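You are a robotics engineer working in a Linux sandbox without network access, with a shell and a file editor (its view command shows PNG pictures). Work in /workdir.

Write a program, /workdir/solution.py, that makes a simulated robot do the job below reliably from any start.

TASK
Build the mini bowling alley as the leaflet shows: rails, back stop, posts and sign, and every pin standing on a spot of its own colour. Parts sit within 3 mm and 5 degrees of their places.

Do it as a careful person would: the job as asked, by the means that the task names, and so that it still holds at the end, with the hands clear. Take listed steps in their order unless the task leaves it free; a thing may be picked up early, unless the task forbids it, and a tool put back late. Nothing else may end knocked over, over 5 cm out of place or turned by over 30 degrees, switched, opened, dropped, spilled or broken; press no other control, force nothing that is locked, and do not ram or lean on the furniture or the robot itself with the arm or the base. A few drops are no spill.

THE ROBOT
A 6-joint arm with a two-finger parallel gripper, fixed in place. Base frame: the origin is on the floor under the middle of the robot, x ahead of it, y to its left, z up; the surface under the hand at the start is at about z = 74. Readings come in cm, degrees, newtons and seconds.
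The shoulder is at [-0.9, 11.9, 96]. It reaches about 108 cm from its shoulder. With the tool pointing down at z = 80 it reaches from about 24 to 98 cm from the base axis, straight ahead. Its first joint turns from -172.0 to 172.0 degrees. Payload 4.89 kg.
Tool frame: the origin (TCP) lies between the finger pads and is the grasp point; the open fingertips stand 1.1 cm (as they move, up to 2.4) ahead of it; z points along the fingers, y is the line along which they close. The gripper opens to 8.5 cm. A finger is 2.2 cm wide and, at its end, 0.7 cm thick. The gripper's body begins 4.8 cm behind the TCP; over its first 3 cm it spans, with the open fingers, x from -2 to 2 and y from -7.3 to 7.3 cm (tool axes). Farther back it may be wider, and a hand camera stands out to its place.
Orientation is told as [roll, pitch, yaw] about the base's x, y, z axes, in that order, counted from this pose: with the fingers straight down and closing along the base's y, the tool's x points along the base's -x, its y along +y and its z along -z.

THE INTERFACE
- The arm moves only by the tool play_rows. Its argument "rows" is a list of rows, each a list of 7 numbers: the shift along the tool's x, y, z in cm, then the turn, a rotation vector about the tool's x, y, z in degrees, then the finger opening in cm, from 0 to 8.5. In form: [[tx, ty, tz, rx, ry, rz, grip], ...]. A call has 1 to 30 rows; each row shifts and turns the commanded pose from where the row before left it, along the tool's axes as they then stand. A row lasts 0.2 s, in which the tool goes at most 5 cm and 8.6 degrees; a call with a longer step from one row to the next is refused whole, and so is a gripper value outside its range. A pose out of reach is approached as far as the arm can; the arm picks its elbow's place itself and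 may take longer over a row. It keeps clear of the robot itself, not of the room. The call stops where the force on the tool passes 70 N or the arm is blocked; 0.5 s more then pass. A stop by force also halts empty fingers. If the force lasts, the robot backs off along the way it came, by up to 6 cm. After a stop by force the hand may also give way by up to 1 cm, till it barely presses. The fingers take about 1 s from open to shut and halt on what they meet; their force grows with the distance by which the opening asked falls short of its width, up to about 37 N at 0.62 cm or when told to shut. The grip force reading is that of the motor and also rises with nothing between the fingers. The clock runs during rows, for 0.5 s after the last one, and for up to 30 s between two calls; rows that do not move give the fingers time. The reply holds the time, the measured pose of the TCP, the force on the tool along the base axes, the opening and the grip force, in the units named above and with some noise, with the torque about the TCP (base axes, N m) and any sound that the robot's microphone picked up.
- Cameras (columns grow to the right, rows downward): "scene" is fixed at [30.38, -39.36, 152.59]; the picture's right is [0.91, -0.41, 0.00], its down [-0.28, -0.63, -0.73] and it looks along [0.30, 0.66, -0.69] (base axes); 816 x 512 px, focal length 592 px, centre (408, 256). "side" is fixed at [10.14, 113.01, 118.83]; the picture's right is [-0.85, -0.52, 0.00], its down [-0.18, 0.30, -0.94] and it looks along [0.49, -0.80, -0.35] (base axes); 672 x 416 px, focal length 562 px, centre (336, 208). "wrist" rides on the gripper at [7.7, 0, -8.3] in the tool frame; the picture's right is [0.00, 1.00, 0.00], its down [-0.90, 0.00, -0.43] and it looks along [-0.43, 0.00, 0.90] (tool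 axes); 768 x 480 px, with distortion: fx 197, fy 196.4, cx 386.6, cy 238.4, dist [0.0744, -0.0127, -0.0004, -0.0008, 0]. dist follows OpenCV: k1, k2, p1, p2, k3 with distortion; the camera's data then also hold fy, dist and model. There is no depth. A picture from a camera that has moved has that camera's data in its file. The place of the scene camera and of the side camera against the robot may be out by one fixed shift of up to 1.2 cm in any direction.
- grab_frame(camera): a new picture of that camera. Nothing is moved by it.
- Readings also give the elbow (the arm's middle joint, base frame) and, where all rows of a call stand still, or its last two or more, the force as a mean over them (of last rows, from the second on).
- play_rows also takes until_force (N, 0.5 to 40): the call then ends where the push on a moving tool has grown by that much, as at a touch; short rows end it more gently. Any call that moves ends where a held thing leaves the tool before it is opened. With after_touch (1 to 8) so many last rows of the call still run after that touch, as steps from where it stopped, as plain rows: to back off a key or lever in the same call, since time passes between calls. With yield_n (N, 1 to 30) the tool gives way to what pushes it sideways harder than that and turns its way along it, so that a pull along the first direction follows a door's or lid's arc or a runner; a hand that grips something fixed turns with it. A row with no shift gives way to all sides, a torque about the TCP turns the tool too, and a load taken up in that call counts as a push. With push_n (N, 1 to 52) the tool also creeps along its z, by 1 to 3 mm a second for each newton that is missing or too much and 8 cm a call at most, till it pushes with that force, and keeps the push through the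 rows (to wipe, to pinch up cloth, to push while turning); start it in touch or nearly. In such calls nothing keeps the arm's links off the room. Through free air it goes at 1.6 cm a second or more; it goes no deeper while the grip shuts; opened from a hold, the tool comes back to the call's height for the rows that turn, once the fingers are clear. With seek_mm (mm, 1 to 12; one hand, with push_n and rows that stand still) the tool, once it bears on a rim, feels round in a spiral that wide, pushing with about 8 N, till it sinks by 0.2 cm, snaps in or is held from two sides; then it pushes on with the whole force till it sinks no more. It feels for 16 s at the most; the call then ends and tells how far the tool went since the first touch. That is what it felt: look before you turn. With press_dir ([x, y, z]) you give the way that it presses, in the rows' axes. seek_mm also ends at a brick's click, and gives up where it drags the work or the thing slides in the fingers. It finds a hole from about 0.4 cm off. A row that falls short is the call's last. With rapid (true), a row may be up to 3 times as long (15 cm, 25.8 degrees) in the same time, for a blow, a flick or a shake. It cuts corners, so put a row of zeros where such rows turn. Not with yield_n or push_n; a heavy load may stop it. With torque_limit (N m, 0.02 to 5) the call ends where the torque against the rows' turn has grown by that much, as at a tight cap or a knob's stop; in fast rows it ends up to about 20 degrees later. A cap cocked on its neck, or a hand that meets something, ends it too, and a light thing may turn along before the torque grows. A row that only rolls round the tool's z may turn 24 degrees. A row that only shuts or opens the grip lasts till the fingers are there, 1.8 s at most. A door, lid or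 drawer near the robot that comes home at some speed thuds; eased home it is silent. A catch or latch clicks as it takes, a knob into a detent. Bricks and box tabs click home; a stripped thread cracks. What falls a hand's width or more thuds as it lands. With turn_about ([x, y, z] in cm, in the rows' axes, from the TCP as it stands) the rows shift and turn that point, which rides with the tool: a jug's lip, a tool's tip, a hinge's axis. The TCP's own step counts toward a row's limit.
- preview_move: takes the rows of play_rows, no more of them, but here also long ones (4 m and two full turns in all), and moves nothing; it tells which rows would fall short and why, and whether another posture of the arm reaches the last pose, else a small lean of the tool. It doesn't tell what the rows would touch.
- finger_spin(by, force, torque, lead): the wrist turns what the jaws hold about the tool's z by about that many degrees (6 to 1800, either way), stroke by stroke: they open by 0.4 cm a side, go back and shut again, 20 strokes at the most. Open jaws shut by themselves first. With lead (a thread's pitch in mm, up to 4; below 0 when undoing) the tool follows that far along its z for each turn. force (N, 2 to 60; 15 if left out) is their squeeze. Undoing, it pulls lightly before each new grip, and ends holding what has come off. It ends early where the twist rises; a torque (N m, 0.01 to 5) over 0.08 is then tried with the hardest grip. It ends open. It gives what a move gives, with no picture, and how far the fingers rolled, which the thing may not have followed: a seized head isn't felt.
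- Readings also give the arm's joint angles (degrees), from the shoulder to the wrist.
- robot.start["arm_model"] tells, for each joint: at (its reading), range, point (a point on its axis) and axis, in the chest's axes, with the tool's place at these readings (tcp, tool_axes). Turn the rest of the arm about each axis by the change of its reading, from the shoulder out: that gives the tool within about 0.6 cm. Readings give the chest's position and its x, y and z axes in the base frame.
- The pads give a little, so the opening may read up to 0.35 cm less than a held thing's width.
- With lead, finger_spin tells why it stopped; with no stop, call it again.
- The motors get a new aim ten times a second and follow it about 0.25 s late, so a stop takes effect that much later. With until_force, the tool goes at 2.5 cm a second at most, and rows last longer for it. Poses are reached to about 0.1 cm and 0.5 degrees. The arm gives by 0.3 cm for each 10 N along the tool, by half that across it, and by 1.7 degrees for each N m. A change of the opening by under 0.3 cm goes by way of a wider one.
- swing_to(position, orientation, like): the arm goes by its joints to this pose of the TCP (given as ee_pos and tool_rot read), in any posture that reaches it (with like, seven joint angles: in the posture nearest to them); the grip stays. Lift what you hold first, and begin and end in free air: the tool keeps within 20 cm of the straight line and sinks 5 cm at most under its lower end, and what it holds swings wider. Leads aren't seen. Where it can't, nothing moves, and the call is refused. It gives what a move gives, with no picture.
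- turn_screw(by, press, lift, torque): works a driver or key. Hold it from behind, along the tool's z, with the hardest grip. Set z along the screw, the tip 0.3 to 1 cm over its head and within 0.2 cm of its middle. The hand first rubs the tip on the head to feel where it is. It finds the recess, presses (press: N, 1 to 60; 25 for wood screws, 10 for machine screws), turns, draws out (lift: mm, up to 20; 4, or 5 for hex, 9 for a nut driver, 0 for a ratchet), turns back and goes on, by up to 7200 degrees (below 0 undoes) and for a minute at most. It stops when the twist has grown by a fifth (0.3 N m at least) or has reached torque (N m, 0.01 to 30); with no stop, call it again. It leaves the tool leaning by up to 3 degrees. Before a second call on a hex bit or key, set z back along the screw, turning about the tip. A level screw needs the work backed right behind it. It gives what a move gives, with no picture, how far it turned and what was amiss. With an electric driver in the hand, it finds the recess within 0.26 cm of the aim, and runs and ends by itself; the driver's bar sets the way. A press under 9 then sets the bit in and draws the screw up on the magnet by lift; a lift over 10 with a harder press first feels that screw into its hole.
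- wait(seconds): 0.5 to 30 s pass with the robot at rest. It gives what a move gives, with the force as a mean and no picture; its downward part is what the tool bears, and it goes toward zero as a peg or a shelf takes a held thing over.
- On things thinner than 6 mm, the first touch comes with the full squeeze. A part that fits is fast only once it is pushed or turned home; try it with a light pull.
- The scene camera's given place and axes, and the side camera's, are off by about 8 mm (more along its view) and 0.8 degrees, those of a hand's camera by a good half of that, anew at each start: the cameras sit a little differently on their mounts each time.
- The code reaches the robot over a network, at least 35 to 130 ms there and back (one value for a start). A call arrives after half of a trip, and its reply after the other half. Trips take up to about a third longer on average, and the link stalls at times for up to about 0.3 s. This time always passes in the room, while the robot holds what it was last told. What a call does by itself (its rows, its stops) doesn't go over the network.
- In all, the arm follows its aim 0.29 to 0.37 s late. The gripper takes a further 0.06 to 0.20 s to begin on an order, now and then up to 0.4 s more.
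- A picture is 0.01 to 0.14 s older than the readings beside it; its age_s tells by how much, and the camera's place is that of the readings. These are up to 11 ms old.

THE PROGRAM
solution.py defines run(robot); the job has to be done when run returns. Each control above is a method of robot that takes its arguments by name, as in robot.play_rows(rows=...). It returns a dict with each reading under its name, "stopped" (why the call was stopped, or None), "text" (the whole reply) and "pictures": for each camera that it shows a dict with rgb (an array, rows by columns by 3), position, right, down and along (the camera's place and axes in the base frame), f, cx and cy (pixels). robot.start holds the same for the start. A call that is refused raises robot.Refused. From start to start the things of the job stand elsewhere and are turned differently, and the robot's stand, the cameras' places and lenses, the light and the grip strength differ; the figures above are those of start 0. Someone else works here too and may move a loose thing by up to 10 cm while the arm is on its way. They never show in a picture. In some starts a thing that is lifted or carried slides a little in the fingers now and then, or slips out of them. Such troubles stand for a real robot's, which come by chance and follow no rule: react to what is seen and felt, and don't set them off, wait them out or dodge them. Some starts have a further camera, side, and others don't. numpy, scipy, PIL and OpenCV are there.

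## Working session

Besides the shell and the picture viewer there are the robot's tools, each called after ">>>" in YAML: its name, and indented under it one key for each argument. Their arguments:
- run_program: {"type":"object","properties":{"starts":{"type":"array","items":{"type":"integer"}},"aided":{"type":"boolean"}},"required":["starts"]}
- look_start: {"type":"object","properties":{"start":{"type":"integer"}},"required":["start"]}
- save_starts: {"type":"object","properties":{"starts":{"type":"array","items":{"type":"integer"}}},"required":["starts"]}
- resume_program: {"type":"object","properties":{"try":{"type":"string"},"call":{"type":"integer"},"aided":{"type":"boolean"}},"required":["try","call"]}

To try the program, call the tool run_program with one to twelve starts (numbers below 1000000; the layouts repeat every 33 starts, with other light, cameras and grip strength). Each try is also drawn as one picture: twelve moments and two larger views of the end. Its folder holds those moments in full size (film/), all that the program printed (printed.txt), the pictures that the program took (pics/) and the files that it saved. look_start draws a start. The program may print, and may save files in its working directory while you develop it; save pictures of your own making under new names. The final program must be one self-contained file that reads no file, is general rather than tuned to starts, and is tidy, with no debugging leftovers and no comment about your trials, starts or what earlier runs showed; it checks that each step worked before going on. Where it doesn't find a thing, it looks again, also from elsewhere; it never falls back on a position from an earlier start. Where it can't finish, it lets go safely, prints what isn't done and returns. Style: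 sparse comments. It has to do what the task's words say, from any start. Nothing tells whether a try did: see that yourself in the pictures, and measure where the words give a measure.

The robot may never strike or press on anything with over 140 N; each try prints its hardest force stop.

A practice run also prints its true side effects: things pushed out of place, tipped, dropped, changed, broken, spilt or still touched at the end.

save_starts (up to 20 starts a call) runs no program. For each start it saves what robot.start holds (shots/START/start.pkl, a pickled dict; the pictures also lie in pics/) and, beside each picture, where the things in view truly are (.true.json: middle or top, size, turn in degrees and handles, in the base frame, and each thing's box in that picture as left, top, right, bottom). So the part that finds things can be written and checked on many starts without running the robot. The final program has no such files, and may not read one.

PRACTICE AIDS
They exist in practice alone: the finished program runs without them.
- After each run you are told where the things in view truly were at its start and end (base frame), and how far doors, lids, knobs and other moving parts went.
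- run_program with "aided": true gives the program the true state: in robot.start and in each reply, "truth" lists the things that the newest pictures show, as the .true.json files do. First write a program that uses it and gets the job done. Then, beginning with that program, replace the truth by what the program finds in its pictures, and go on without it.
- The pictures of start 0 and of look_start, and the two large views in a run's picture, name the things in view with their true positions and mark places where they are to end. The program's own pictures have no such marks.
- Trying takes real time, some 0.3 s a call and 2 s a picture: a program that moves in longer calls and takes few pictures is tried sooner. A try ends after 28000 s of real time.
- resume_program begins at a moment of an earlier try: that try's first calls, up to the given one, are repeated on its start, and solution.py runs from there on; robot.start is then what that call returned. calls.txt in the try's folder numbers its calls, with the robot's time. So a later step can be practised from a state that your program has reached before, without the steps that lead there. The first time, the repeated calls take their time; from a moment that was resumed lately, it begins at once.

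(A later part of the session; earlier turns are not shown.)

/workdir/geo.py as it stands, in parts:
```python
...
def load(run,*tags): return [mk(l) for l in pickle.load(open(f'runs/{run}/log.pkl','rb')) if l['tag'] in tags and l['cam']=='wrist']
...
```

```bash
cd /workdir && cat ba2.py geo.py or1.py; cat src/e8.py; cat shots/0/pics/000_scene.true.json | head -c 3000; ls shots/0 shots/0/pics
```

```text
exec(open('src/lib0.py').read());exec(open('src/cam0.py').read())
from scipy.optimize import least_squares
import sys
L=pickle.load(open('runs/005_start0/log.pkl','rb'))
Ls=[l for l in L if l['tag'] in('cal','same','board')]
cams=[Cam(l['pic']) for l in Ls]
M=[]
for l,c in zip(Ls,cams): M.append(np.r_[l['R'].T@(c.p0-l['p']),Rot.from_matrix(l['R'].T@c.R0).as_euler('xyz',degrees=True)])
M=np.array(M);print(M.mean(0),M.std(0)); Mm=M.mean(0)
def grid(x0,x1,y0,y1,z,st):
    X,Y=np.meshgrid(np.arange(x0,x1,st),np.arange(y0,y1,st)); return np.stack([X,Y,0*X+z],-1)
SP=np.array([(4.5*(j-r/2),3.897*(3-r)) for r in range(4) for j in range(r+1)])
def spots(v): 
    c,s=np.cos(v[3]),np.sin(v[3]); return np.c_[SP@np.array([[c,s],[-s,c]])+v[:2],np.full(10,v[2])]
def measure(c,P):
    out=[]
    t=np.linspace(0,2*np.pi,48,endpoint=False); rr=np.linspace(1.1,2.15,43)
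    for j,p in enumerate(P):
        p=p.copy()
        for it in range(2):
            G=p+np.stack([np.outer(np.cos(t),rr),np.outer(np.sin(t),rr),np.zeros((48,43))],-1)
            uv=c.px(G)
            if uv[...,0].min()<3 or uv[...,0].max()>764 or uv[...,1].min()<3 or uv[...,1].max()>265: break
            f=c.sample(G).astype(float)
            a,b=f[:,:6].mean(1,keepdims=True),f[:,-6:].mean(1,keepdims=True)
            w=((f-b)*(a-b)).sum(-1)/((a-b)**2).sum(-1)
            rad=rr[0]+(w.sum(1)-0.5)*(rr[1]-rr[0])
            A=np.c_[np.cos(t),np.sin(t),np.ones(48)]; x=np.linalg.lstsq(A,rad,rcond=None)[0]
            p[:2]+=x[:2]
        else: out.append((j,c.px(p),x[2],np.std(A@x-rad)))
    return out
for mode in ('cam','tool'):
  if mode=='tool':
    for l,c in zip(Ls,cams): c.p0=l['p']+l['R']@Mm[:3]; c.R0=l['R']@Rot.from_euler('xyz',Mm[3:],degrees=True).as_matrix()
  v=np.r_[np.load('mount4.npy'),57.3,13.13,75.8,0]
  for it in range(2):
    for c in cams:c.fix(v[:6])
    obs=[measure(c,spots(v[6:])) for c in cams]
    def res(v):
        P=spots(v[6:]);o=[]
        for c,ob in zip(cams,obs):
            if ob: c.fix(v[:6]); o.append((c.px(P[[k[0] for k in ob]])-[k[1] for k in ob]).ravel())
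        return np.concatenate(o)
    r=least_squares(res,v,loss='soft_l1',f_scale=0.3); v=r.x
  print(mode,np.round(v[:3],3),np.round(np.degrees(v[3:6]),3),np.round(v[6:9],3),np.degrees(v[9]),np.std(r.fun))
  print('rad',np.mean([k[2] for ob in obs for k in ob]),np.mean([k[3] for ob in obs for k in ob]))
  P=spots(v[6:])
  for l,c,ob in zip(Ls,cams,obs):
    if len(ob)>=8:
        c.fix(v[:6]); e=c.on(np.array([k[1] for k in ob]),v[8])-P[[k[0] for k in ob]]
        print(l['tag'],len(ob),np.round(e.mean(0)[:2],3),np.round(e.std(0)[:2],3),end=' | ')
  print()
  if mode=='cam': np.save('cal5.npy',v)
exec(open('src/lib1.py').read());exec(open('src/cam0.py').read())
from or1 import ortho
Mm=np.array([7.69604136,-0.00457,-8.26552485,-25.4938399,-0.00372,89.9456833])
m=np.r_[0.021,0.486,0.049,np.radians([-0.025,0.362,0.021])]
def mk(l):
    c=Cam(l['pic']); c.p0=l['p']+l['R']@Mm[:3]; c.R0=l['R']@Rot.from_euler('xyz',Mm[3:],degrees=True).as_matrix(); return c.fix(m)
def load(run,*tags): return [mk(l) for l in pickle.load(open(f'runs/{run}/log.pkl','rb')) if l['tag'] in tags and l['cam']=='wrist']
def tri(rs):
    A=sum(np.eye(3)-np.outer(d,d) for p,d in rs); b=sum((np.eye(3)-np.outer(d,d))@p for p,d in rs)
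    P=np.linalg.solve(A,b); return P,np.array([np.linalg.norm(np.cross(P-p,d)) for p,d in rs])
X,Y,Z=np.eye(3)
exec(open('src/lib0.py').read());exec(open('src/cam0.py').read())
L=pickle.load(open('runs/005_start0/log.pkl','rb'))
v=np.load('cal5.npy')
def C(tag): return [Cam(l['pic'],v[:6]) for l in L if l['tag']==tag]
def ortho(c,o,u,w,ur,wr,sc=60,lab=True):
    U,W=np.meshgrid(np.arange(ur[0],ur[1],1/sc),np.arange(wr[1],wr[0],-1/sc))
    P=np.array(o)+U[...,None]*np.array(u)+W[...,None]*np.array(w)
    im=np.ascontiguousarray(c.sample(P)[...,::-1])
    for a in np.arange(np.ceil(ur[0]),ur[1]):
        x=int(round((a-ur[0])*sc)); cv2.line(im,(x,0),(x,8),(0,255,255)); cv2.putText(im,'%d'%a,(x+2,20),0,0.4,(0,255,255))
        for b in np.arange(np.ceil(wr[0]),wr[1]): cv2.drawMarker(im,(x,int(round((wr[1]-b)*sc))),(0,255,0),0,5)
    for b in np.arange(np.ceil(wr[0]),wr[1]):
        y=int(round((wr[1]-b)*sc)); cv2.putText(im,'%d'%b,(2,y+4),0,0.4,(0,255,255))
    return im
if __name__=='__main__':
    B=C('board');z=v[8]
    X,Y,Z=np.eye(3)
    r1=[ortho(B[0],[0,0,z],X,Y,(45,52.5),(2.5,10.5)),ortho(B[4],[0,0,z],X,Y,(62,69.5),(2.5,10.5)),ortho(B[1],[0,0,z],X,Y,(45,52.5),(40,48)),ortho(B[3],[0,0,z],X,Y,(62,69.5),(40,48))]
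    R=C('rail')
    r2=[ortho(R[0],[71.65,0,0],Y,Z,(5.5,20.5),(74,82)),ortho(R[4],[71.65,0,0],Y,Z,(31.5,46.5),(74,82))]
    K=C('back'); g=lambda i:(255*(i/255.)**0.5).astype(np.uint8)
    r3=[g(ortho(K[0],[0,-0.35,0],X,Z,(52.5,67.5),(74,84))),g(ortho(K[2],[0,-0.35,0],X,Z,(62.5,77.5),(74,84)))]
    cv2.imwrite('v/a.png',np.vstack([np.hstack(r) for r in (r1,r2,r3)]))
def run(robot):
    a=Arm(robot); a.grip=0; a.show('begin'); a.truth('post')
    z=92.0
    for dx,dy in [(0,0),(-.1,0),(-.2,0),(-.1,.1),(-.1,-.1),(0,.1),(-.2,.1),(-.2,-.1),(-.3,0)]:
        a.go([50.4+dx,6+dy,z+0.4],ori(0))
        a.go([50.4+dx,6+dy,z-2],step=0.1,until_force=6); a.show('touch'); a.truth('post')
        if a.p[2]<z-0.3:
            a.go([a.cp[0],a.cp[1],z-4],step=0.1,until_force=15); a.show('deeper'); a.truth('post')
            a.go([a.cp[0],a.cp[1],z+0.4],step=0.1,until_force=15); a.show('out')
{"time_s": 0.0, "things": [{"name": "side rail", "centre": [71.8, 26.0, 78.2], "size": [38.4, 0.3, 6.1], "yaw": -90.0, "tilt": 0, "foot_top_z": [75.2, 81.3], "box": [428, 206, 538, 352]}, {"name": "side rail", "centre": [76.0, 26.0, 78.2], "size": [38.4, 0.3, 6.1], "yaw": -90.0, "tilt": 0, "foot_top_z": [75.2, 81.3], "box": [447, 200, 561, 343]}, {"name": "back stop", "centre": [65.0, -0.5, 79.3], "size": [22.8, 0.3, 8.2], "yaw": 0.0, "tilt": 0, "foot_top_z": [75.2, 83.4], "box": [453, 345, 594, 433]}, {"name": "dowel post", "centre": [60.0, -12.5, 81.6], "size": [1.0, 1.0, 13.5], "yaw": -90.0, "tilt": 0, "foot_top_z": [74.9, 88.4], "box": [536, 434, 556, 483]}, {"name": "dowel post", "centre": [66.0, -12.5, 81.6], "size": [1.0, 1.0, 13.5], "yaw": -90.0, "tilt": 0, "foot_top_z": [74.9, 88.4], "box": [574, 416, 597, 464]}, {"name": "strike sign", "centre": [67.3, -4.2, 77.6], "size": [15.6, 1.6, 5.5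], "yaw": 6.0, "tilt": 0, "foot_top_z": [74.9, 80.4], "box": [504, 377, 595, 446]}, {"name": "red bottle pin", "centre": [48.0, 53.3, 79.1], "size": [3.0, 2.9, 8.5], "yaw": -6.0, "tilt": 0, "foot_top_z": [74.9, 83.4], "box": [295, 191, 313, 231]}, {"name": "yellow bottle pin", "centre": [62.5, 74.8, 78.2], "size": [3.0, 2.9, 8.5], "yaw": -15.0, "tilt": 0, "foot_top_z": [74.0, 82.5], "box": [330, 125, 345, 162]}, {"name": "yellow bottle pin", "centre": [55.8, 65.5, 79.1], "size": [3.0, 2.9, 8.5], "yaw": -90.0, "tilt": 0, "foot_top_z": [74.9, 83.4], "box": [314, 149, 330, 188]}, {"name": "green bottle pin", "centre": [60.5, 52.5, 79.1], "size": [3.0, 2.9, 8.5], "yaw": 59.0, "tilt": 0, "foot_top_z": [74.9, 83.4], "box": [356, 176, 372, 216]}, {"name": "green bottle pin", "centre": [74.0, 54.4, 79.1], "size": [3.0, 2.9, 8.5], "yaw": 80.0, "tilt": 0, "foot_top_z": [74.9, 83.4], "box": [412, 155, 427, 194]}, {"name": "green bottle pin", "centre": [85.1, 59.3, 78.2], "size": [3.0, 2.9, 8.5], "yaw": 179.0, "tilt": 0, "foot_top_z": [74.0, 82.5], "box": [448, 135, 460, 170]}, {"name": "blue bottle pin", "centre": [41.3, 69.2, 78.2], "size": [3.0, 2.9, 8.5], "yaw": -18.0, "tilt": 0, "foot_top_z": [74.0, 82.5], "box": [243, 161, 262, 199]}, {"name": "blue bottle pin", "centre": [49.1, 64.3, 79.1], "size": [3.0, 2.9, 8.5], "yaw": 152.0, "tilt": 0, "foot_top_z": [74.9, 83.4], "box": [285, 160, 302, 199]}, {"name": "blue bottle pin", "centre": [84.1, 54.1, 78.2], "size": [3.0, 2.9, 8.5], "yaw": 52.0, "tilt": 0, "foot_top_z": [74.0, 82.5], "box": [455, 148, 469, 168]}, {"name": "blue bottle pin", "centre": [57.2, 57.9, 79.1], "size": [3.0, 2.9, 8.5], "yaw": -145.0, "tilt": 0, "foot_top_z": [74.9, 83.4], "box": [332, 166, 348, 206]}]}shots/0:
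pics
start.pkl

shots/0/pics:
000_scene.json
000_scene.png
000_scene.true.json
000_side.json
000_side.png
000_side.true.json
000_wrist.json
000_wrist.png
000_wrist.true.json
```

View /workdir/start0/pics/000_scene.png

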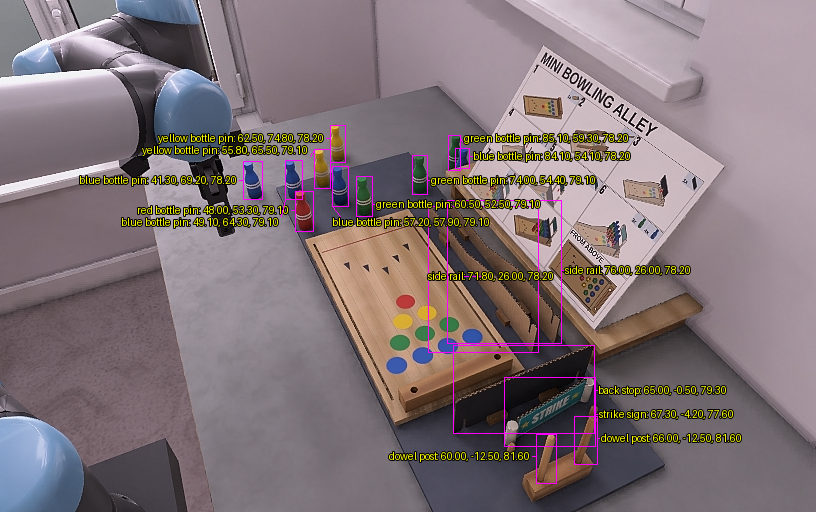

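View /workdir/start0/pics/000_wrist.png

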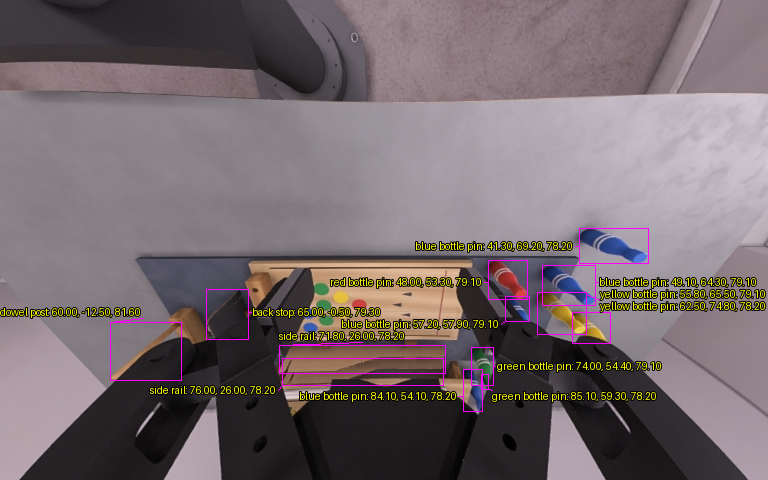

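View /workdir/start0/pics/000_side.png

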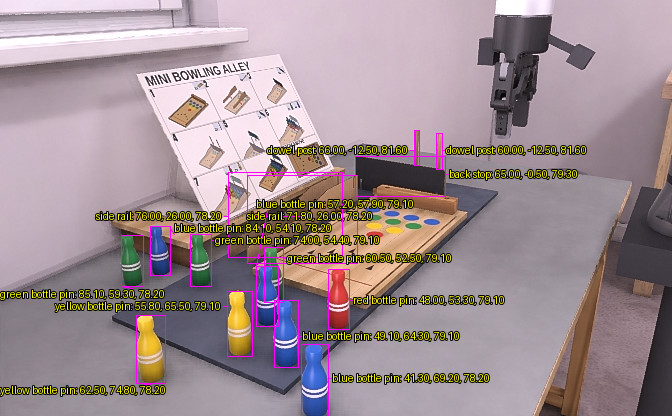

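```bash
cd /workdir && cat tab.py; python tab.py | head -80
```

```text
import json,pickle,glob
for s in range(33):
    st=pickle.load(open(f'shots/{s}/start.pkl','rb'))
    things={}
    for c in st['pictures']:
        d=json.load(open(f'shots/{s}/pics/000_{c}.true.json'))
        for t in d['things']:
            things[(t['name'],tuple(t['centre']))]=t
    print('==',s,st['ee_pos'],st['tool_rot'],list(st['pictures']),'scene',st['pictures']['scene']['position'],'chest',st['chest position'], st['chest axes'][0])
    print('   ',' | '.join(f"{t['name'][:6]} {t['centre']} {t['yaw']:.0f} t{t['tilt']}" for t in things.values() if 'pin' not in t['name']))
    print('   ',' | '.join(f"{t['name'][0]} {t['centre'][0]},{t['centre'][1]},{t['foot_top_z'][0]}" for t in things.values() if 'pin' in t['name']))
== 0 [32.16, 30.68, 101.57] [0.0, 0.0, 0.0] ['scene', 'wrist', 'side'] scene [ 30.38 -39.36 152.59] chest [-0.02, 0.02, 96.0] [1.0, 0.0004, 0.0]
    side r [71.8, 26.0, 78.2] -90 t0 | side r [76.0, 26.0, 78.2] -90 t0 | back s [65.0, -0.5, 79.3] 0 t0 | dowel  [60.0, -12.5, 81.6] -90 t0 | dowel  [66.0, -12.5, 81.6] -90 t0 | strike [67.3, -4.2, 77.6] 6 t0
    r 48.0,53.3,74.9 | y 62.5,74.8,74.0 | y 55.8,65.5,74.9 | g 60.5,52.5,74.9 | g 74.0,54.4,74.9 | g 85.1,59.3,74.0 | b 41.3,69.2,74.0 | b 49.1,64.3,74.9 | b 84.1,54.1,74.0 | b 57.2,57.9,74.9
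== 1 [58.51, 27.22, 108.92] [0.0, 0.0, 0.0] ['scene', 'wrist', 'side'] scene [ 16.9  -50.57 145.56] chest [0.0, -0.01, 96.0] [1.0, 0.0, 0.0]
    side r [71.8, 21.0, 78.2] -90 t0 | side r [76.0, 21.0, 78.2] -90 t0 | back s [65.0, -5.5, 79.3] 0 t0 | dowel  [60.0, -17.5, 81.6] -90 t0 | dowel  [66.0, -17.5, 81.6] -90 t0 | strike [53.3, -21.0, 77.6] -179 t0
    r 54.7,53.7,74.9 | y 75.5,63.7,74.9 | y 55.8,60.5,74.9 | g 64.4,55.9,74.9 | g 49.0,60.2,74.9 | g 68.8,49.8,74.9 | b 45.8,71.2,74.0 | b 66.8,67.9,74.0 | b 54.7,46.6,74.9 | b 48.1,51.0,74.9
== 2 [64.26, -5.02, 101.61] [0.0, 0.0, 0.0] ['scene', 'wrist', 'side'] scene [ 14.21 109.1  181.51] chest [0.0, 0.01, 95.99] [1.0, 0.0004, 0.0]
    side r [71.8, 26.0, 78.2] -90 t0 | side r [76.0, 26.0, 78.2] -90 t0 | back s [65.0, -0.5, 79.3] 0 t0 | dowel  [60.0, -12.5, 81.6] -90 t0 | dowel  [66.0, -12.5, 81.6] -90 t0 | strike [53.6, -20.1, 75.3] 64 t90
    r 61.1,60.7,74.9 | y 84.9,56.3,74.0 | y 39.1,62.8,74.0 | g 50.3,64.7,74.9 | g 47.5,58.4,74.9 | g 71.0,53.6,74.9 | b 47.6,51.4,74.9 | b 54.9,58.1,74.9 | b 63.6,54.0,74.9 | b 73.0,64.0,74.9
== 3 [33.63, 52.01, 107.31] [0.0, 0.0, 0.0] ['scene', 'wrist', 'side'] scene [ 35.55  83.88 160.05] chest [-0.0, -0.02, 95.99] [1.0, 0.0, 0.0]
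    side r [71.8, 16.0, 78.2] -90 t0 | side r [76.0, 16.0, 78.2] -90 t0 | back s [65.0, -10.5, 79.3] 0 t0 | dowel  [60.0, -22.5, 81.6] -90 t0 | dowel  [66.0, -22.5, 81.6] -90 t0 | strike [66.5, -16.5, 77.6] 0 t0
    r 54.8,48.3,74.9 | y 84.1,51.6,74.0 | y 59.4,41.2,74.9 | g 59.5,62.7,74.0 | g 73.4,65.2,74.0 | g 49.3,51.9,74.9 | b 51.5,42.8,74.9 | b 40.6,43.4,73.4 | b 73.6,43.2,74.9 | b 53.5,58.8,74.9
== 4 [42.91, 21.39, 103.76] [0.0, 0.0, 0.0] ['scene', 'wrist', 'side'] scene [-15.78  75.68 161.01] chest [-0.0, -0.01, 96.0] [1.0, 0.0, 0.0]
    side r [67.7, 47.9, 78.2] -45 t0 | side r [70.7, 50.9, 78.2] -45 t0 | back s [81.7, 24.4, 79.3] 45 t0 | dowel  [86.6, 12.4, 81.6] -45 t0 | dowel  [90.9, 16.6, 81.6] -45 t0 | strike [88.8, -1.6, 76.7] -150 t0
    r 39.5,61.9,74.9 | y 41.4,67.8,74.9 | y 27.9,51.7,74.9 | g 21.2,70.0,73.7 | g 21.9,60.2,74.9 | g 22.6,72.8,73.5 | b 11.2,64.3,74.0 | b 33.4,59.7,74.9 | b 57.9,81.5,74.0 | b 40.0,78.8,74.9
== 5 [45.01, -38.5, 107.31] [0.0, 0.0, 0.0] ['scene', 'wrist', 'side'] scene [ 61.7   37.88 153.82] chest [-0.01, -0.0, 96.0] [1.0, 0.0, 0.0]
    side r [55.0, -60.7, 78.2] -135 t0 | side r [58.0, -63.6, 78.2] -135 t0 | back s [31.5, -74.6, 79.3] -45 t0 | dowel  [19.4, -79.5, 81.6] -135 t0 | dowel  [23.7, -83.8, 81.6] -135 t0 | strike [11.1, -87.7, 76.7] 162 t0
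    r 56.7,-24.5,74.9 | y 78.1,-42.9,74.9 | y 78.7,-14.8,73.6 | g 59.1,-2.8,74.0 | g 77.1,-29.3,74.9 | g 84.9,-33.1,74.9 | b 60.9,-20.2,74.9 | b 65.5,-23.5,74.9 | b 73.3,-26.5,74.9 | b 88.6,-24.2,74.0
== 6 [46.91, -7.41, 102.55] [-0.1, 0.0, 0.2] ['scene', 'wrist', 'side'] scene [ 16.3   92.39 147.28] chest [-0.01, -0.0, 96.01] [1.0, 0.0004, 0.0]
    side r [71.8, 21.0, 78.2] -90 t0 | side r [76.0, 21.0, 78.2] -90 t0 | back s [65.0, -5.5, 79.3] 0 t0 | dowel  [60.0, -17.5, 81.6] -90 t0 | dowel  [66.0, -17.5, 81.6] -90 t0 | strike [60.7, -13.2, 77.6] -171 t0
    r 46.7,47.6,74.9 | y 54.6,54.0,74.9 | y 62.4,46.8,74.9 | g 48.7,54.9,74.9 | g 64.3,69.8,74.0 | g 79.9,53.2,74.0 | b 48.5,65.9,74.0 | b 63.4,56.2,74.9 | b 69.0,53.7,74.9 | b 74.2,61.4,74.9
== 7 [47.9, -3.3, 99.35] [0.0, 0.0, 0.1] ['scene', 'wrist', 'side'] scene [ 13.04  80.02 159.12] chest [0.01, -0.02, 96.0] [1.0, 0.0004, 0.0]
    side r [71.8, 26.0, 78.2] -90 t0 | side r [76.0, 26.0, 78.2] -90 t0 | back s [65.0, -0.5, 79.3] 0 t0 | dowel  [60.0, -12.5, 81.6] -90 t0 | dowel  [66.0, -12.5, 81.6] -90 t0 | strike [57.9, -6.0, 77.6] 25 t0
    r 53.2,59.9,74.9 | y 74.4,64.0,74.9 | y 55.8,65.5,74.9 | g 47.5,66.7,74.9 | g 89.2,57.7,74.0 | g 73.6,48.3,74.9 | b 53.8,50.9,74.9 | b 40.6,58.3,73.5 | b 73.3,57.3,74.9 | b 47.3,73.1,74.0
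== 8 [55.97, -3.07, 107.09] [0.0, 0.0, 0.0] ['scene', 'wrist', 'side'] scene [ 14.68  90.94 156.8 ] chest [0.01, -0.01, 95.99] [1.0, 0.0, 0.0]
    side r [71.8, 26.0, 78.2] -90 t0 | side r [76.0, 26.0, 78.2] -90 t0 | back s [65.0, -0.5, 79.3] 0 t0 | dowel  [60.0, -12.5, 81.6] -90 t0 | dowel  [66.0, -12.5, 81.6] -90 t0 | strike [65.7, -4.2, 77.6] 173 t0
    r 51.7,59.1,74.9 | y 70.2,73.3,73.5 | y 57.4,58.2,74.9 | g 46.8,75.5,73.5 | g 65.1,61.4,74.9 | g 71.7,54.4,74.9 | b 47.7,51.7,74.9 | b 52.5,67.6,74.9 | b 80.8,55.3,74.0 | b 60.4,51.2,74.9
== 9 [49.04, 33.07, 101.35] [0.0, 0.1, 0.1] ['scene', 'wrist', 'side'] scene [ -0.2  -62.64 186.42] chest [0.0, 0.0, 95.99] [1.0, 0.0004, 0.0]
    side r [71.8, 16.0, 78.2] -90 t0 | side r [76.0, 16.0, 78.2] -90 t0 | back s [65.0, -10.5, 79.3] 0 t0 | dowel  [60.0, -22.5, 81.6] -90 t0 | dowel  [66.0, -22.5, 81.6] -90 t0 | strike [54.4, -30.5, 77.3] 40 t11
    r 59.0,50.5,74.9 | y 48.7,63.8,73.4 | y 48.2,45.0,74.9 | g 53.0,50.9,74.9 | g 82.7,52.5,74.0 | g 65.9,62.6,74.0 | b 60.8,42.5,74.9 | b 51.4,70.2,73.4 | b 72.3,45.4,74.9 | b 75.8,53.7,74.9
== 10 [51.07, 23.67, 101.59] [0.0, 0.0, 0.0] ['scene', 'wrist', 'side'] scene [ 22.46 -56.99 172.06] chest [-0.0, 0.02, 96.0] [1.0, 0.0, 0.0]
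    side r [71.8, -24.0, 78.2] -90 t0 | side r [76.0, -24.0, 78.2] -90 t0 | back s [65.0, -50.5, 79.3] 0 t0 | dowel  [60.0, -62.5, 81.6] -90 t0 | dowel  [66.0, -62.5, 81.6] -90 t0 | strike [64.3, -56.9, 77.6] 14 t0
    r 51.5,7.7,74.9 | y 59.0,24.3,74.0 | y 40.6,14.9,73.4 | g 57.9,16.2,74.9 | g 66.7,24.5,74.0 | g 82.0,25.5,73.6 | b 61.9,3.2,74.9 | b 39.7,24.7,74.0 | b 71.5,15.9,74.9 | b 91.2,8.0,74.0
== 11 [55.57, 11.24, 99.84] [0.0, 0.0, -0.1] ['scene', 'wrist', 'side'] scene [ 73.83  28.55 157.91] chest [0.0, 0.0, 95.99] [1.0, -0.0002, 0.0]
    side r [55.0, -60.7, 78.2] -135 t0 | side r [58.0, -63.7, 78.2] -135 t0 | back s [31.5, -74.6, 79.3] -45 t0 | dowel  [19.4, -79.6, 81.6] -135 t0 | dowel  [23.7, -83.8, 81.6] -135 t0 | strike [14.2, -71.5, 77.6] 5 t0
    r 62.6,-4.2,74.0 | y 89.7,-56.0,74.0 | y 64.9,-25.0,74.9 | g 78.4,-16.1,74.0 | g 77.7,-39.8,74.9 | g 84.6,-32.3,74.9 | b 68.4,-15.9,74.9 | b 74.9,-23.0,74.9 | b 62.4,-17.5,74.9 | b 86.8,-26.6,74.0
== 12 [58.47, 3.06, 101.47] [0.0, 0.0, 0.0] ['scene', 'wrist', 'side'] scene [ 11.79  66.65 167.1 ] chest [-0.01, -0.01, 96.0] [1.0, 0.0004, 0.0]
    side r [71.8, 21.0, 78.2] -90 t0 | side r [76.0, 21.0, 78.2] -90 t0 | back s [65.0, -5.5, 79.3] 0 t0 | dowel  [60.0, -17.5, 81.6] -90 t0 | dowel  [66.0, -17.5, 81.6] -90 t0 | strike [61.3, -27.2, 77.3] 112 t4
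    r 60.6,48.4,74.9 | y 68.3,68.6,74.0 | y 47.7,54.1,74.9 | g 60.9,69.0,74.0 | g 82.8,49.0,74.0 | g 54.7,51.8,74.9 | b 57.2,59.9,74.9 | b 50.6,62.1,74.9 | b 70.8,60.0,74.9 | b 47.5,48.2,74.9
== 13 [32.22, -35.66, 106.06] [0.0, 0.0, 0.0] ['scene', 'wrist', 'side'] scene [-37.42 -62.51 142.76] chest [-0.0, 0.0, 96.01] [1.0, 0.0, 0.0]
    side r [47.9, -67.7, 78.2] -135 t0 | side r [50.9, -70.7, 78.2] -135 t0 | back s [24.4, -81.7, 79.3] -45 t0 | dowel  [12.4, -86.6, 81.6] -135 t0 | dowel  [16.6, -90.9, 81.6] -135 t0 | strike [9.0, -77.9, 77.6] -46 t0
    r 56.7,-13.0,74.0 | y 54.9,-29.4,74.9 | y 57.6,-22.6,74.9 | g 73.1,-24.6,73.4 | g 81.6,-50.8,74.0 | g 75.0,-47.1,74.9 | b 57.6,-37.3,74.9 | b 48.8,-32.2,74.9 | b 63.6,-27.0,74.9 | b 86.9,-33.3,74.0
== 14 [46.2, -1.06, 101.66] [0.0, 0.0, 0.1] ['scene', 'wrist', 'side'] scene [ 23.36  48.81 203.3 ] chest [0.02, 0.01, 96.0] [1.0, 0.0004, 0.0]
    side r [81.8, -14.0, 78.2] -90 t0 | side r [86.0, -14.0, 78.2] -90 t0 | back s [75.0, -40.5, 79.3] 0 t0 | dowel  [70.0, -52.5, 81.6] -90 t0 | dowel  [76.0, -52.5, 81.6] -90 t0 | strike [66.6, -64.4, 76.7] 151 t0
    r 59.0,19.5,74.9 | y 84.2,28.5,74.9 | y 59.4,24.7,74.9 | g 67.4,34.7,74.0 | g 85.5,17.0,74.9 | g 86.7,11.6,74.9 | b 66.5,18.5,74.9 | b 57.5,12.9,74.9 | b 73.9,24.4,74.9 | b 65.6,11.3,74.9
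== 15 [32.8, 32.98, 101.13] [0.0, 0.0, 0.0] ['scene', 'wrist', 'side'] scene [ 21.17 -51.82 148.58] chest [-0.01, -0.01, 96.0] [1.0, 0.0004, 0.0]
    side r [71.8, 16.0, 78.2] -90 t0 | side r [76.0, 16.0, 78.2] -90 t0 | back s [65.0, -10.5, 79.3] 0 t0 | dowel  [60.0, -22.5, 81.6] -90 t0 | dowel  [66.0, -22.5, 81.6] -90 t0 | strike [54.2, -26.3, 77.6] -106 t0
    r 55.2,48.4,74.9 | y 73.2,53.3,74.9 | y 47.2,44.5,74.9 | g 63.5,53.3,74.9 | g 37.5,59.6,74.0 | g 82.2,56.8,74.0 | b 52.2,42.7,74.9 | b 49.2,53.3,74.9 | b 83.6,45.0,73.5 | b 59.2,67.8,74.0
== 16 [55.2, 9.66, 100.51] [0.0, 0.0, 0.1] ['scene', 'wrist', 'side'] scene [  3.76 110.3  173.96] chest [0.0, -0.0, 96.01] [1.0, 0.0004, 0.0]
    side r [71.8, 16.0, 78.2] -90 t0 | side r [76.0, 16.0, 78.2] -90 t0 | back s [65.0, -10.5, 79.3] 0 t0 | dowel  [60.0, -22.5, 81.6] -90 t0 | dowel  [66.0, -22.5, 81.6] -90 t0 | strike [57.6, -15.9, 77.6] 5 t0
    r 48.4,56.2,74.9 | y 55.8,49.2,74.9 | y 57.5,67.2,74.0 | g 47.6,50.9,74.9 | g 76.7,58.7,74.9 | g 69.3,45.2,74.9 | b 48.0,43.8,74.9 | b 60.0,43.8,74.9 | b 92.0,50.1,74.0 | b 64.3,64.1,74.0
== 17 [28.67, 54.2, 103.72] [0.0, 0.0, 0.1] ['scene', 'wrist', 'side'] scene [ 19.86 -21.   173.63] chest [0.0, -0.01, 95.99] [1.0, 0.0004, 0.0]
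    side r [71.8, 21.0, 78.2] -90 t0 | side r [76.0, 21.0, 78.2] -90 t0 | back s [65.0, -5.5, 79.3] 0 t0 | dowel  [60.0, -17.5, 81.6] -90 t0 | dowel  [66.0, -17.5, 81.6] -90 t0 | strike [62.0, -27.6, 76.7] -159 t0
    r 62.0,48.1,74.9 | y 47.6,59.1,74.9 | y 56.7,57.0,74.9 | g 59.8,71.7,74.0 | g 93.2,50.0,74.0 | g 67.6,63.1,74.9 | b 50.4,50.1,74.9 | b 51.2,69.5,73.7 | b 66.7,68.9,74.0 | b 62.6,54.8,74.9
== 18 [37.47, -39.74, 103.75] [0.0, 0.0, 0.1] ['scene', 'wrist', 'side'] scene [ 25.45 -58.64 168.94] chest [-0.01, -0.0, 95.99] [1.0, 0.0004, 0.0]
    side r [76.8, -19.0, 78.2] -90 t0 | side r [81.0, -19.0, 78.2] -90 t0 | back s [70.0, -45.5, 79.3] 0 t0 | dowel  [65.0, -57.5, 81.6] -90 t0 | dowel  [71.0, -57.5, 81.6] -90 t0 | strike [56.7, -61.5, 77.6] 7 t0
    r 54.3,8.8,74.9 | y 57.5,15.4,74.9 | y 44.4,23.1,74.0 | g 67.6,7.5,74.9 | g 55.2,22.6,74.9 | g 68.6,15.3,74.9 | b 60.8,8.1,74.9 | b 62.9,15.0,74.9 | b 54.3,31.3,74.0 | b 89.1,24.3,74.0
== 19 [52.02, 20.92, 104.21] [0.0, 0.0, 0.0] ['scene', 'wrist', 'side'] scene [ 15.17  90.7  139.84] chest [-0.0, -0.0, 96.01] [1.0, 0.0, 0.0]
    side r [71.8, 16.0, 78.2] -90 t0 | side r [76.0, 16.0, 78.2] -90 t0 | back s [65.0, -10.5, 79.3] 0 t0 | dowel  [60.0, -22.5, 81.6] -90 t0 | dowel  [66.0, -22.5, 81.6] -90 t0 | strike [53.3, -25.3, 77.6] 106 t0
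    r 62.0,43.1,74.9 | y 72.1,40.8,74.9 | y 48.2,51.7,74.9 | g 64.1,62.8,74.0 | g 63.1,53.8,74.9 | g 86.8,44.6,74.0 | b 55.2,46.7,74.9 | b 49.6,63.6,73.7 | b 73.5,68.0,74.0 | b 50.2,41.5,74.9
== 20 [37.3, 52.45, 101.16] [0.0, 0.0, 0.0] ['scene', 'wrist', 'side'] scene [ 21.58 -36.98 158.16] chest [-0.01, 0.02, 96.02] [1.0, 0.0, 0.0]
    side r [76.8, 16.0, 78.2] -90 t0 | side r [81.0, 16.0, 78.2] -90 t0 | back s [70.0, -10.5, 79.3] 0 t0 | dowel  [65.0, -22.5, 81.6] -90 t0 | dowel  [71.0, -22.5, 81.6] -90 t0 | strike [58.2, -20.7, 77.6] -124 t0
    r 57.0,50.2,74.9 | y 70.5,43.1,74.9 | y 60.6,58.2,74.9 | g 59.5,67.7,74.0 | g 88.2,49.9,73.5 | g 90.9,52.3,74.0 | b 45.4,48.4,74.0 | b 63.6,52.5,74.9 | b 54.9,41.8,74.9 | b 68.0,69.4,74.0
== 21 [34.66, 31.16, 101.06] [0.0, 0.0, 0.0] ['scene', 'wrist', 'side'] scene [ 29.12 -32.87 152.95] chest [-0.0, -0.02, 95.98] [1.0, 0.0, 0.0]
    side r [76.8, 26.0, 78.2] -90 t0 | side r [81.0, 26.0, 78.2] -90 t0 | back s [70.0, -0.5, 79.3] 0 t0 | dowel  [65.0, -12.5, 81.6] -90 t0 | dowel  [71.0, -12.5, 81.6] -90 t0 | strike [54.8, -4.9, 77.6] 180 t0
    r 52.9,53.5,74.9 | y 75.9,72.5,74.0 | y 50.6,72.9,74.0 | g 54.3,59.0,74.9 | g 65.9,67.7,74.9 | g 88.7,65.7,74.0 | b 57.4,64.8,74.9 | b 66.6,74.1,74.0 | b 67.4,58.8,74.9 | b 75.3,55.9,74.9
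== 22 [55.75, 5.82, 108.15] [0.0, -0.1, 0.0] ['scene', 'wrist', 'side'] scene [ 29.8   75.48 163.06] chest [0.0, 0.01, 95.99] [1.0, 0.0, 0.0]
    side r [76.8, 16.0, 78.2] -90 t0 | side r [81.0, 16.0, 78.2] -90 t0 | back s [70.0, -10.5, 79.3] 0 t0 | dowel  [65.0, -22.5, 81.6] -90 t0 | dowel  [71.0, -22.5, 81.6] -90 t0 | strike [62.6, -16.1, 77.6] 16 t0
    r 53.0,44.5,74.9 | y 75.9,53.9,74.9 | y 62.5,52.3,74.9 | g 72.6,64.5,74.0 | g 88.8,43.6,74.0 | g 70.1,51.0,74.9 | b 59.8,46.2,74.9 | b 53.2,53.3,74.9 | b 81.7,54.2,74.9 | b 54.1,58.7,74.9
== 23 [19.88, -53.43, 106.11] [0.0, 0.0, 0.0] ['scene', 'wrist', 'side'] scene [ 58.03  19.99 160.87] chest [0.0, 0.01, 96.0] [1.0, 0.0, 0.0]
    side r [55.0, -60.7, 78.2] -135 t0 | side r [58.0, -63.6, 78.2] -135 t0 | back s [31.5, -74.6, 79.3] -45 t0 | dowel  [19.4, -79.5, 81.6] -135 t0 | dowel  [23.7, -83.8, 81.6] -135 t0 | strike [11.6, -73.7, 77.6] -43 t0
    r 63.5,-20.4,74.9 | y 77.4,-43.4,74.9 | y 74.1,-14.5,74.0 | g 68.0,-16.7,74.9 | g 89.5,-49.6,74.0 | g 57.4,-26.7,74.9 | b 66.5,-29.6,74.9 | b 73.2,-21.3,74.9 | b 86.8,-42.5,74.0 | b 88.4,-20.6,74.0
== 24 [57.97, -7.94, 102.32] [0.0, 0.0, 0.0] ['scene', 'wrist', 'side'] scene [ 26.18  84.52 164.97] chest [0.01, 0.0, 95.99] [1.0, 0.0004, 0.0]
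    side r [71.8, 26.0, 78.2] -90 t0 | side r [76.0, 26.0, 78.2] -90 t0 | back s [65.0, -0.5, 79.3] 0 t0 | dowel  [60.0, -12.5, 81.6] -90 t0 | dowel  [66.0, -12.5, 81.6] -90 t0 | strike [66.5, -6.5, 77.6] 0 t0
    r 43.0,74.1,74.0 | y 83.8,58.6,73.4 | y 56.7,66.2,74.9 | g 62.0,65.5,74.9 | g 49.4,62.9,74.9 | g 67.3,76.0,74.0 | b 48.6,51.6,74.9 | b 37.8,58.7,74.0 | b 61.1,52.0,74.9 | b 59.1,57.9,74.9
== 25 [51.08, -8.07, 100.14] [0.0, 0.0, 0.0] ['scene', 'wrist', 'side'] scene [  8.6   84.03 143.17] chest [0.0, 0.01, 96.0] [1.0, 0.0004, 0.0]
    side r [81.8, 21.0, 78.2] -90 t0 | side r [86.0, 21.0, 78.2] -90 t0 | back s [75.0, -5.5, 79.3] 0 t0 | dowel  [70.0, -17.5, 81.6] -90 t0 | dowel  [76.0, -17.5, 81.6] -90 t0 | strike [65.8, -12.6, 77.6] 1 t0
    r 70.4,47.8,74.9 | y 73.3,61.8,74.9 | y 67.7,56.3,74.9 | g 66.4,62.9,74.9 | g 92.9,52.3,73.5 | g 81.7,62.9,74.9 | b 58.3,47.7,74.9 | b 72.0,54.3,74.9 | b 65.3,71.6,74.0 | b 51.7,57.8,73.4
== 26 [19.79, 50.42, 109.45] [0.0, 0.0, 0.0] ['scene', 'wrist', 'side'] scene [ 28.59 -57.98 147.07] chest [-0.0, 0.0, 96.02] [1.0, 0.0, 0.0]
    side r [71.8, 21.0, 78.2] -90 t0 | side r [76.0, 21.0, 78.2] -90 t0 | back s [65.0, -5.5, 79.3] 0 t0 | dowel  [60.0, -17.5, 81.6] -90 t0 | dowel  [66.0, -17.5, 81.6] -90 t0 | strike [52.0, -27.1, 76.7] 2 t0Exception ignored on flushing sys.stdout:
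BrokenPipeError: [Errno 32] Broken pipe
```

```bash
cd /workdir && python -c "
import pickle,numpy as np
s=pickle.load(open('shots/0/start.pkl','rb'))
for k,v in s.items():
    if k!='pictures': print(k,':',v if k!='text' else v[:1500])
print({k:{a:b for a,b in v.items() if a!='rgb'} for k,v in s['pictures'].items()})
for i in range(33):
    s=pickle.load(open(f'shots/{i}/start.pkl','rb'))
    print(i,s['ee_pos'],s['tool_rot'],s.get('joint_angles',s.get('joint angles')),s.get('chest_position'),s['arm_model']['joints'][0] if 'joints' in s['arm_model'] else '')
"
```

```text
stopped : None
text : time: 0.0
ee_pos: [32.16, 30.68, 101.57]
tool_rot: [0.0, 0.0, 0.0]
ft_force: [-0.2, 0.5, 0.2]
wrist_torque: [0.01, 0.01, 0.04]
opening: 8.51
gripper_force: 0.1
joint angles: [30.1, -12.7, 0.0, 120.1, 107.3, 90.0, 30.1]
elbow: [-2.79, -3.89, 137.46]
chest position: [-0.02, 0.02, 96.0]
chest axes: [[1.0, 0.0004, 0.0], [-0.0004, 1.0, 0.0], [0.0, 0.0, 1.0]]
time : 0.0
ee_pos : [32.16, 30.68, 101.57]
tool_rot : [0.0, 0.0, 0.0]
ft_force : [-0.2, 0.5, 0.2]
wrist_torque : [0.01, 0.01, 0.04]
opening : 8.51
gripper_force : 0.1
joint angles : [30.1, -12.7, 0.0, 120.1, 107.3, 90.0, 30.1]
elbow : [-2.79, -3.89, 137.46]
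chest position : [-0.02, 0.02, 96.0]
chest axes : [[1.0, 0.0004, 0.0], [-0.0004, 1.0, 0.0], [0.0, 0.0, 1.0]]
arm_model : {'at': [30.11, -12.73, 0.0, 120.08, 107.32, 90.01, 30.13], 'range': [[-170.0, 170.0], [-95.0, 112.0], [0.0, 0.0], [2.0, 164.0], [-66.0, 273.0], [-170.0, 170.0], [-175.0, 175.0]], 'point': [[6.0, 0.0, 0.0], [-0.92, 11.94, 0.0], [-0.92, 11.94, 0.0], [-2.45, -4.09, 41.46], [29.91, 14.68, 29.77], [23.54, 25.67, 29.77], [32.19, 30.68, 19.76]], 'axis': [[0.0, 0.0, 1.0], [-0.5017, 0.865, 0.0], [0.0, 0.0, 0.0], [-0.5017, 0.865, 0.0], [0.5017, -0.865, 0.0], [-0.865, -0.5017, 0.0004], [-0.0003, -0.0003, -1.0]], 'slides': [False, False, False, False, False, False, False], 'tcp': [32.18, 30.68, 5.56], 'tool_axes': [[-1.0, 0.0002, 0.0003], [0.0002, 1.0, -0.0003], [-0.0003, -0.0003, -1.0]]}
{'scene': {'position': array([ 30.38, -39.36, 152.59]), 'right': array([ 0.9133, -0.4073,  0.    ]), 'down': array([-0.2799, -0.6276, -0.7265]), 'along': array([ 0.2959,  0.6635, -0.6871]), 'f': 592.4, 'cx': 408.0, 'cy': 256.0, 'age_s': 0.04}, 'wrist': {'position': array([ 24.45,  30.73, 109.84]), 'right': array([-0.0013,  1.    , -0.0013]), 'down': array([0.9033, 0.0017, 0.4291]), 'along': array([ 4.291e-01, -7.000e-04, -9.033e-01]), 'f': 197.0, 'cx': 386.6, 'cy': 238.4, 'fy': 196.4, 'dist': array([ 0.0744, -0.0127, -0.0004, -0.0008,  0.    ]), 'model': 'radial', 'age_s': 0.05}, 'side': {'position': array([ 10.14, 113.01, 118.83]), 'right': array([-0.8526, -0.5226,  0.    ]), 'down': array([-0.1846,  0.3011, -0.9356]), 'along': array([ 0.4889, -0.7976, -0.3532]), 'f': 561.6, 'cx': 336.0, 'cy': 208.0, 'age_s': 0.025}}
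0 [32.16, 30.68, 101.57] [0.0, 0.0, 0.0] [30.1, -12.7, 0.0, 120.1, 107.3, 90.0, 30.1] None 
1 [58.51, 27.22, 108.92] [0.0, 0.0, 0.0] [14.3, 11.8, 0.0, 84.8, 96.6, 90.0, 14.3] None 
2 [64.26, -5.02, 101.61] [0.0, 0.0, 0.0] [-18.2, 12.9, 0.0, 94.4, 107.2, 90.0, -18.2] None 
3 [33.63, 52.01, 107.31] [0.0, 0.0, 0.0] [48.9, 11.7, 0.0, 87.3, 99.0, 90.0, 48.9] None 
4 [42.91, 21.39, 103.76] [0.0, 0.0, 0.0] [11.8, -10.1, 0.0, 114.7, 104.6, 90.0, 11.8] None 
5 [45.01, -38.5, 107.31] [0.0, 0.0, 0.0] [-58.8, 6.1, 0.0, 93.8, 99.9, 90.0, -58.8] None 
6 [46.91, -7.41, 102.55] [-0.1, 0.0, 0.2] [-29.1, -11.3, 0.0, 117.5, 106.3, 90.1, -29.2] None 
7 [47.9, -3.3, 99.35] [0.0, 0.0, 0.1] [-23.1, -8.9, 0.0, 120.6, 111.7, 90.0, -23.2] None 
8 [55.97, -3.07, 107.09] [0.0, 0.0, 0.0] [-19.0, -0.4, 0.0, 101.0, 100.6, 90.0, -19.0] None 
9 [49.04, 33.07, 101.35] [0.0, 0.1, 0.1] [23.2, 7.4, 0.0, 101.3, 108.7, 90.0, 23.2] None 
10 [51.07, 23.67, 101.59] [0.0, 0.0, 0.0] [12.4, 2.7, 0.0, 106.2, 108.8, 90.0, 12.4] None 
11 [55.57, 11.24, 99.84] [0.0, 0.0, -0.1] [-2.5, 3.5, 0.0, 108.1, 111.5, 90.0, -2.4] None 
12 [58.47, 3.06, 101.47] [0.0, 0.0, 0.0] [-11.4, 5.0, 0.0, 103.8, 108.8, 90.0, -11.5] None 
13 [32.22, -35.66, 106.06] [0.0, 0.0, 0.0] [-71.3, -8.4, 0.0, 109.9, 101.4, 90.0, -71.3] None 
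14 [46.2, -1.06, 101.66] [0.0, 0.0, 0.1] [-21.0, -13.0, 0.0, 120.2, 107.2, 90.0, -21.1] None 
15 [32.8, 32.98, 101.13] [0.0, 0.0, 0.0] [32.5, -9.2, 0.0, 118.0, 108.8, 90.0, 32.5] None 
16 [55.2, 9.66, 100.51] [0.0, 0.0, 0.1] [-4.4, 2.1, 0.0, 108.4, 110.6, 90.0, -4.4] None 
17 [28.67, 54.2, 103.72] [0.0, 0.0, 0.1] [54.1, 12.5, 0.0, 91.7, 104.1, 90.0, 54.1] None 
18 [37.47, -39.74, 103.75] [0.0, 0.0, 0.1] [-67.0, 1.5, 0.0, 104.1, 105.6, 90.0, -67.1] None 
19 [52.02, 20.92, 104.21] [0.0, 0.0, 0.0] [9.1, 1.1, 0.0, 103.8, 104.9, 90.0, 9.1] None 
20 [37.3, 52.45, 101.16] [0.0, 0.0, 0.0] [46.5, 16.5, 0.0, 90.4, 106.9, 90.0, 46.5] None 
21 [34.66, 31.16, 101.06] [0.0, 0.0, 0.0] [28.9, -9.4, 0.0, 118.2, 108.8, 90.0, 28.9] None 
22 [55.75, 5.82, 108.15] [0.0, -0.1, 0.0] [-8.9, -0.6, 0.0, 99.7, 99.1, 90.0, -8.9] None 
23 [19.88, -53.43, 106.11] [0.0, 0.0, 0.0] [-89.5, 6.9, 0.0, 94.6, 101.6, 90.0, -89.5] None 
24 [57.97, -7.94, 102.32] [0.0, 0.0, 0.0] [-23.5, 4.7, 0.0, 102.9, 107.6, 90.0, -23.5] None 
25 [51.08, -8.07, 100.14] [0.0, 0.0, 0.0] [-27.2, -3.8, 0.0, 114.8, 111.0, 90.0, -27.2] None 
26 [19.79, 50.42, 109.45] [0.0, 0.0, 0.0] [59.9, 2.2, 0.0, 94.9, 97.1, 90.0, 59.9] None 
27 [55.8, 5.54, 108.06] [0.0, -0.1, 0.0] [-9.2, -0.6, 0.0, 99.8, 99.2, 90.0, -9.2] None 
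28 [53.97, 15.13, 103.5] [0.2, 0.0, 0.1] [2.0, 1.0, 0.0, 104.9, 105.9, 89.8, 1.9] None 
29 [41.37, 48.69, 99.19] [0.0, 0.0, 0.1] [41.1, 16.2, 0.0, 93.9, 110.0, 90.0, 41.1] None 
30 [61.15, 5.65, 106.2] [0.0, 0.0, 0.0] [-8.1, 7.3, 0.0, 94.1, 101.4, 90.0, -8.2] None 
31 [55.08, 4.18, 102.85] [0.0, 0.0, 0.0] [-11.0, -0.1, 0.0, 107.1, 107.0, 90.0, -11.0] None 
32 [40.18, 31.02, 99.81] [0.0, 0.0, 0.1] [25.3, -3.1, 0.0, 114.6, 111.5, 90.0, 25.2] None 
```

```bash
cd /workdir && python -c "
import pickle,cv2,numpy as np
L=pickle.load(open('runs/007_start0/log.pkl','rb'))+pickle.load(open('runs/009_start0/log.pkl','rb'))
print([(l['tag'],l['cam']) for l in L])
def g(t,k=0): 
    l=[l for l in L if l['tag']==t and l['cam']=='wrist'][k]; print(t,l['p']); return l['pic']['rgb'][:340,64:704,::-1]
cv2.imwrite('v/a.png',np.vstack([np.hstack([g('above'),g('held')]),np.hstack([g('bs_above'),g('bs_over')]),np.hstack([g('post_above'),g('post_over')])]))
cv2.imwrite('v/b.png',np.vstack([np.hstack([g('sign_above'),g('sign_held')]),np.hstack([g('sign_over'),g('pin_above')]),np.hstack([g('pin_held'),g('pin_over')])]))
"
```

```text
[('above', 'wrist'), ('down', 'wrist'), ('shut', 'wrist'), ('held', 'wrist'), ('held', 'scene'), ('held', 'side'), ('over', 'wrist'), ('t', 'wrist'), ('t', 'wrist'), ('bs_above', 'wrist'), ('bs_over', 'wrist'), ('bs', 'scene'), ('bs', 'side'), ('t', 'wrist'), ('post_above', 'wrist'), ('post_grip', 'wrist'), ('post_held', 'wrist'), ('post_over', 'wrist'), ('t', 'wrist'), ('post_above', 'wrist'), ('post_grip', 'wrist'), ('post_held', 'wrist'), ('post_over', 'wrist'), ('t', 'wrist'), ('sign_above', 'wrist'), ('sign_grip', 'wrist'), ('sign_held', 'wrist'), ('sign', 'scene'), ('sign', 'side'), ('sign_over', 'wrist'), ('t', 'wrist'), ('pin_above', 'wrist'), ('pin_above',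 'wrist'), ('pin_at', 'wrist'), ('pin_grip', 'wrist'), ('pin_held', 'wrist'), ('pin_over', 'wrist'), ('pin_let', 'wrist'), ('t', 'wrist'), ('pin_above', 'wrist'), ('pin_above', 'wrist'), ('pin_at', 'wrist'), ('pin_grip', 'wrist'), ('pin_held', 'wrist'), ('pin_over', 'wrist'), ('pin_let', 'wrist'), ('t', 'wrist'), ('done', 'wrist'), ('done', 'wrist'), ('pin_side', 'wrist'), ('pin_side', 'wrist'), ('end', 'scene'), ('end', 'side')]
above [71.9  25.07 90.  ]
held [71.82 24.93 83.99]
bs_above [64.92 -0.45 91.66]
bs_over [56.98  9.1  90.69]
post_above [ 60.03 -12.73  95.13]
post_over [50.59  5.87 94.18]
sign_above [67.36 -4.32 87.69]
sign_held [67.34 -4.2  96.8 ]
sign_over [57.43  6.25 97.03]
pin_above [48.77 64.3  95.08]
pin_held [50.57 13.22 94.33]
pin_over [50.54 13.24 86.15]
```

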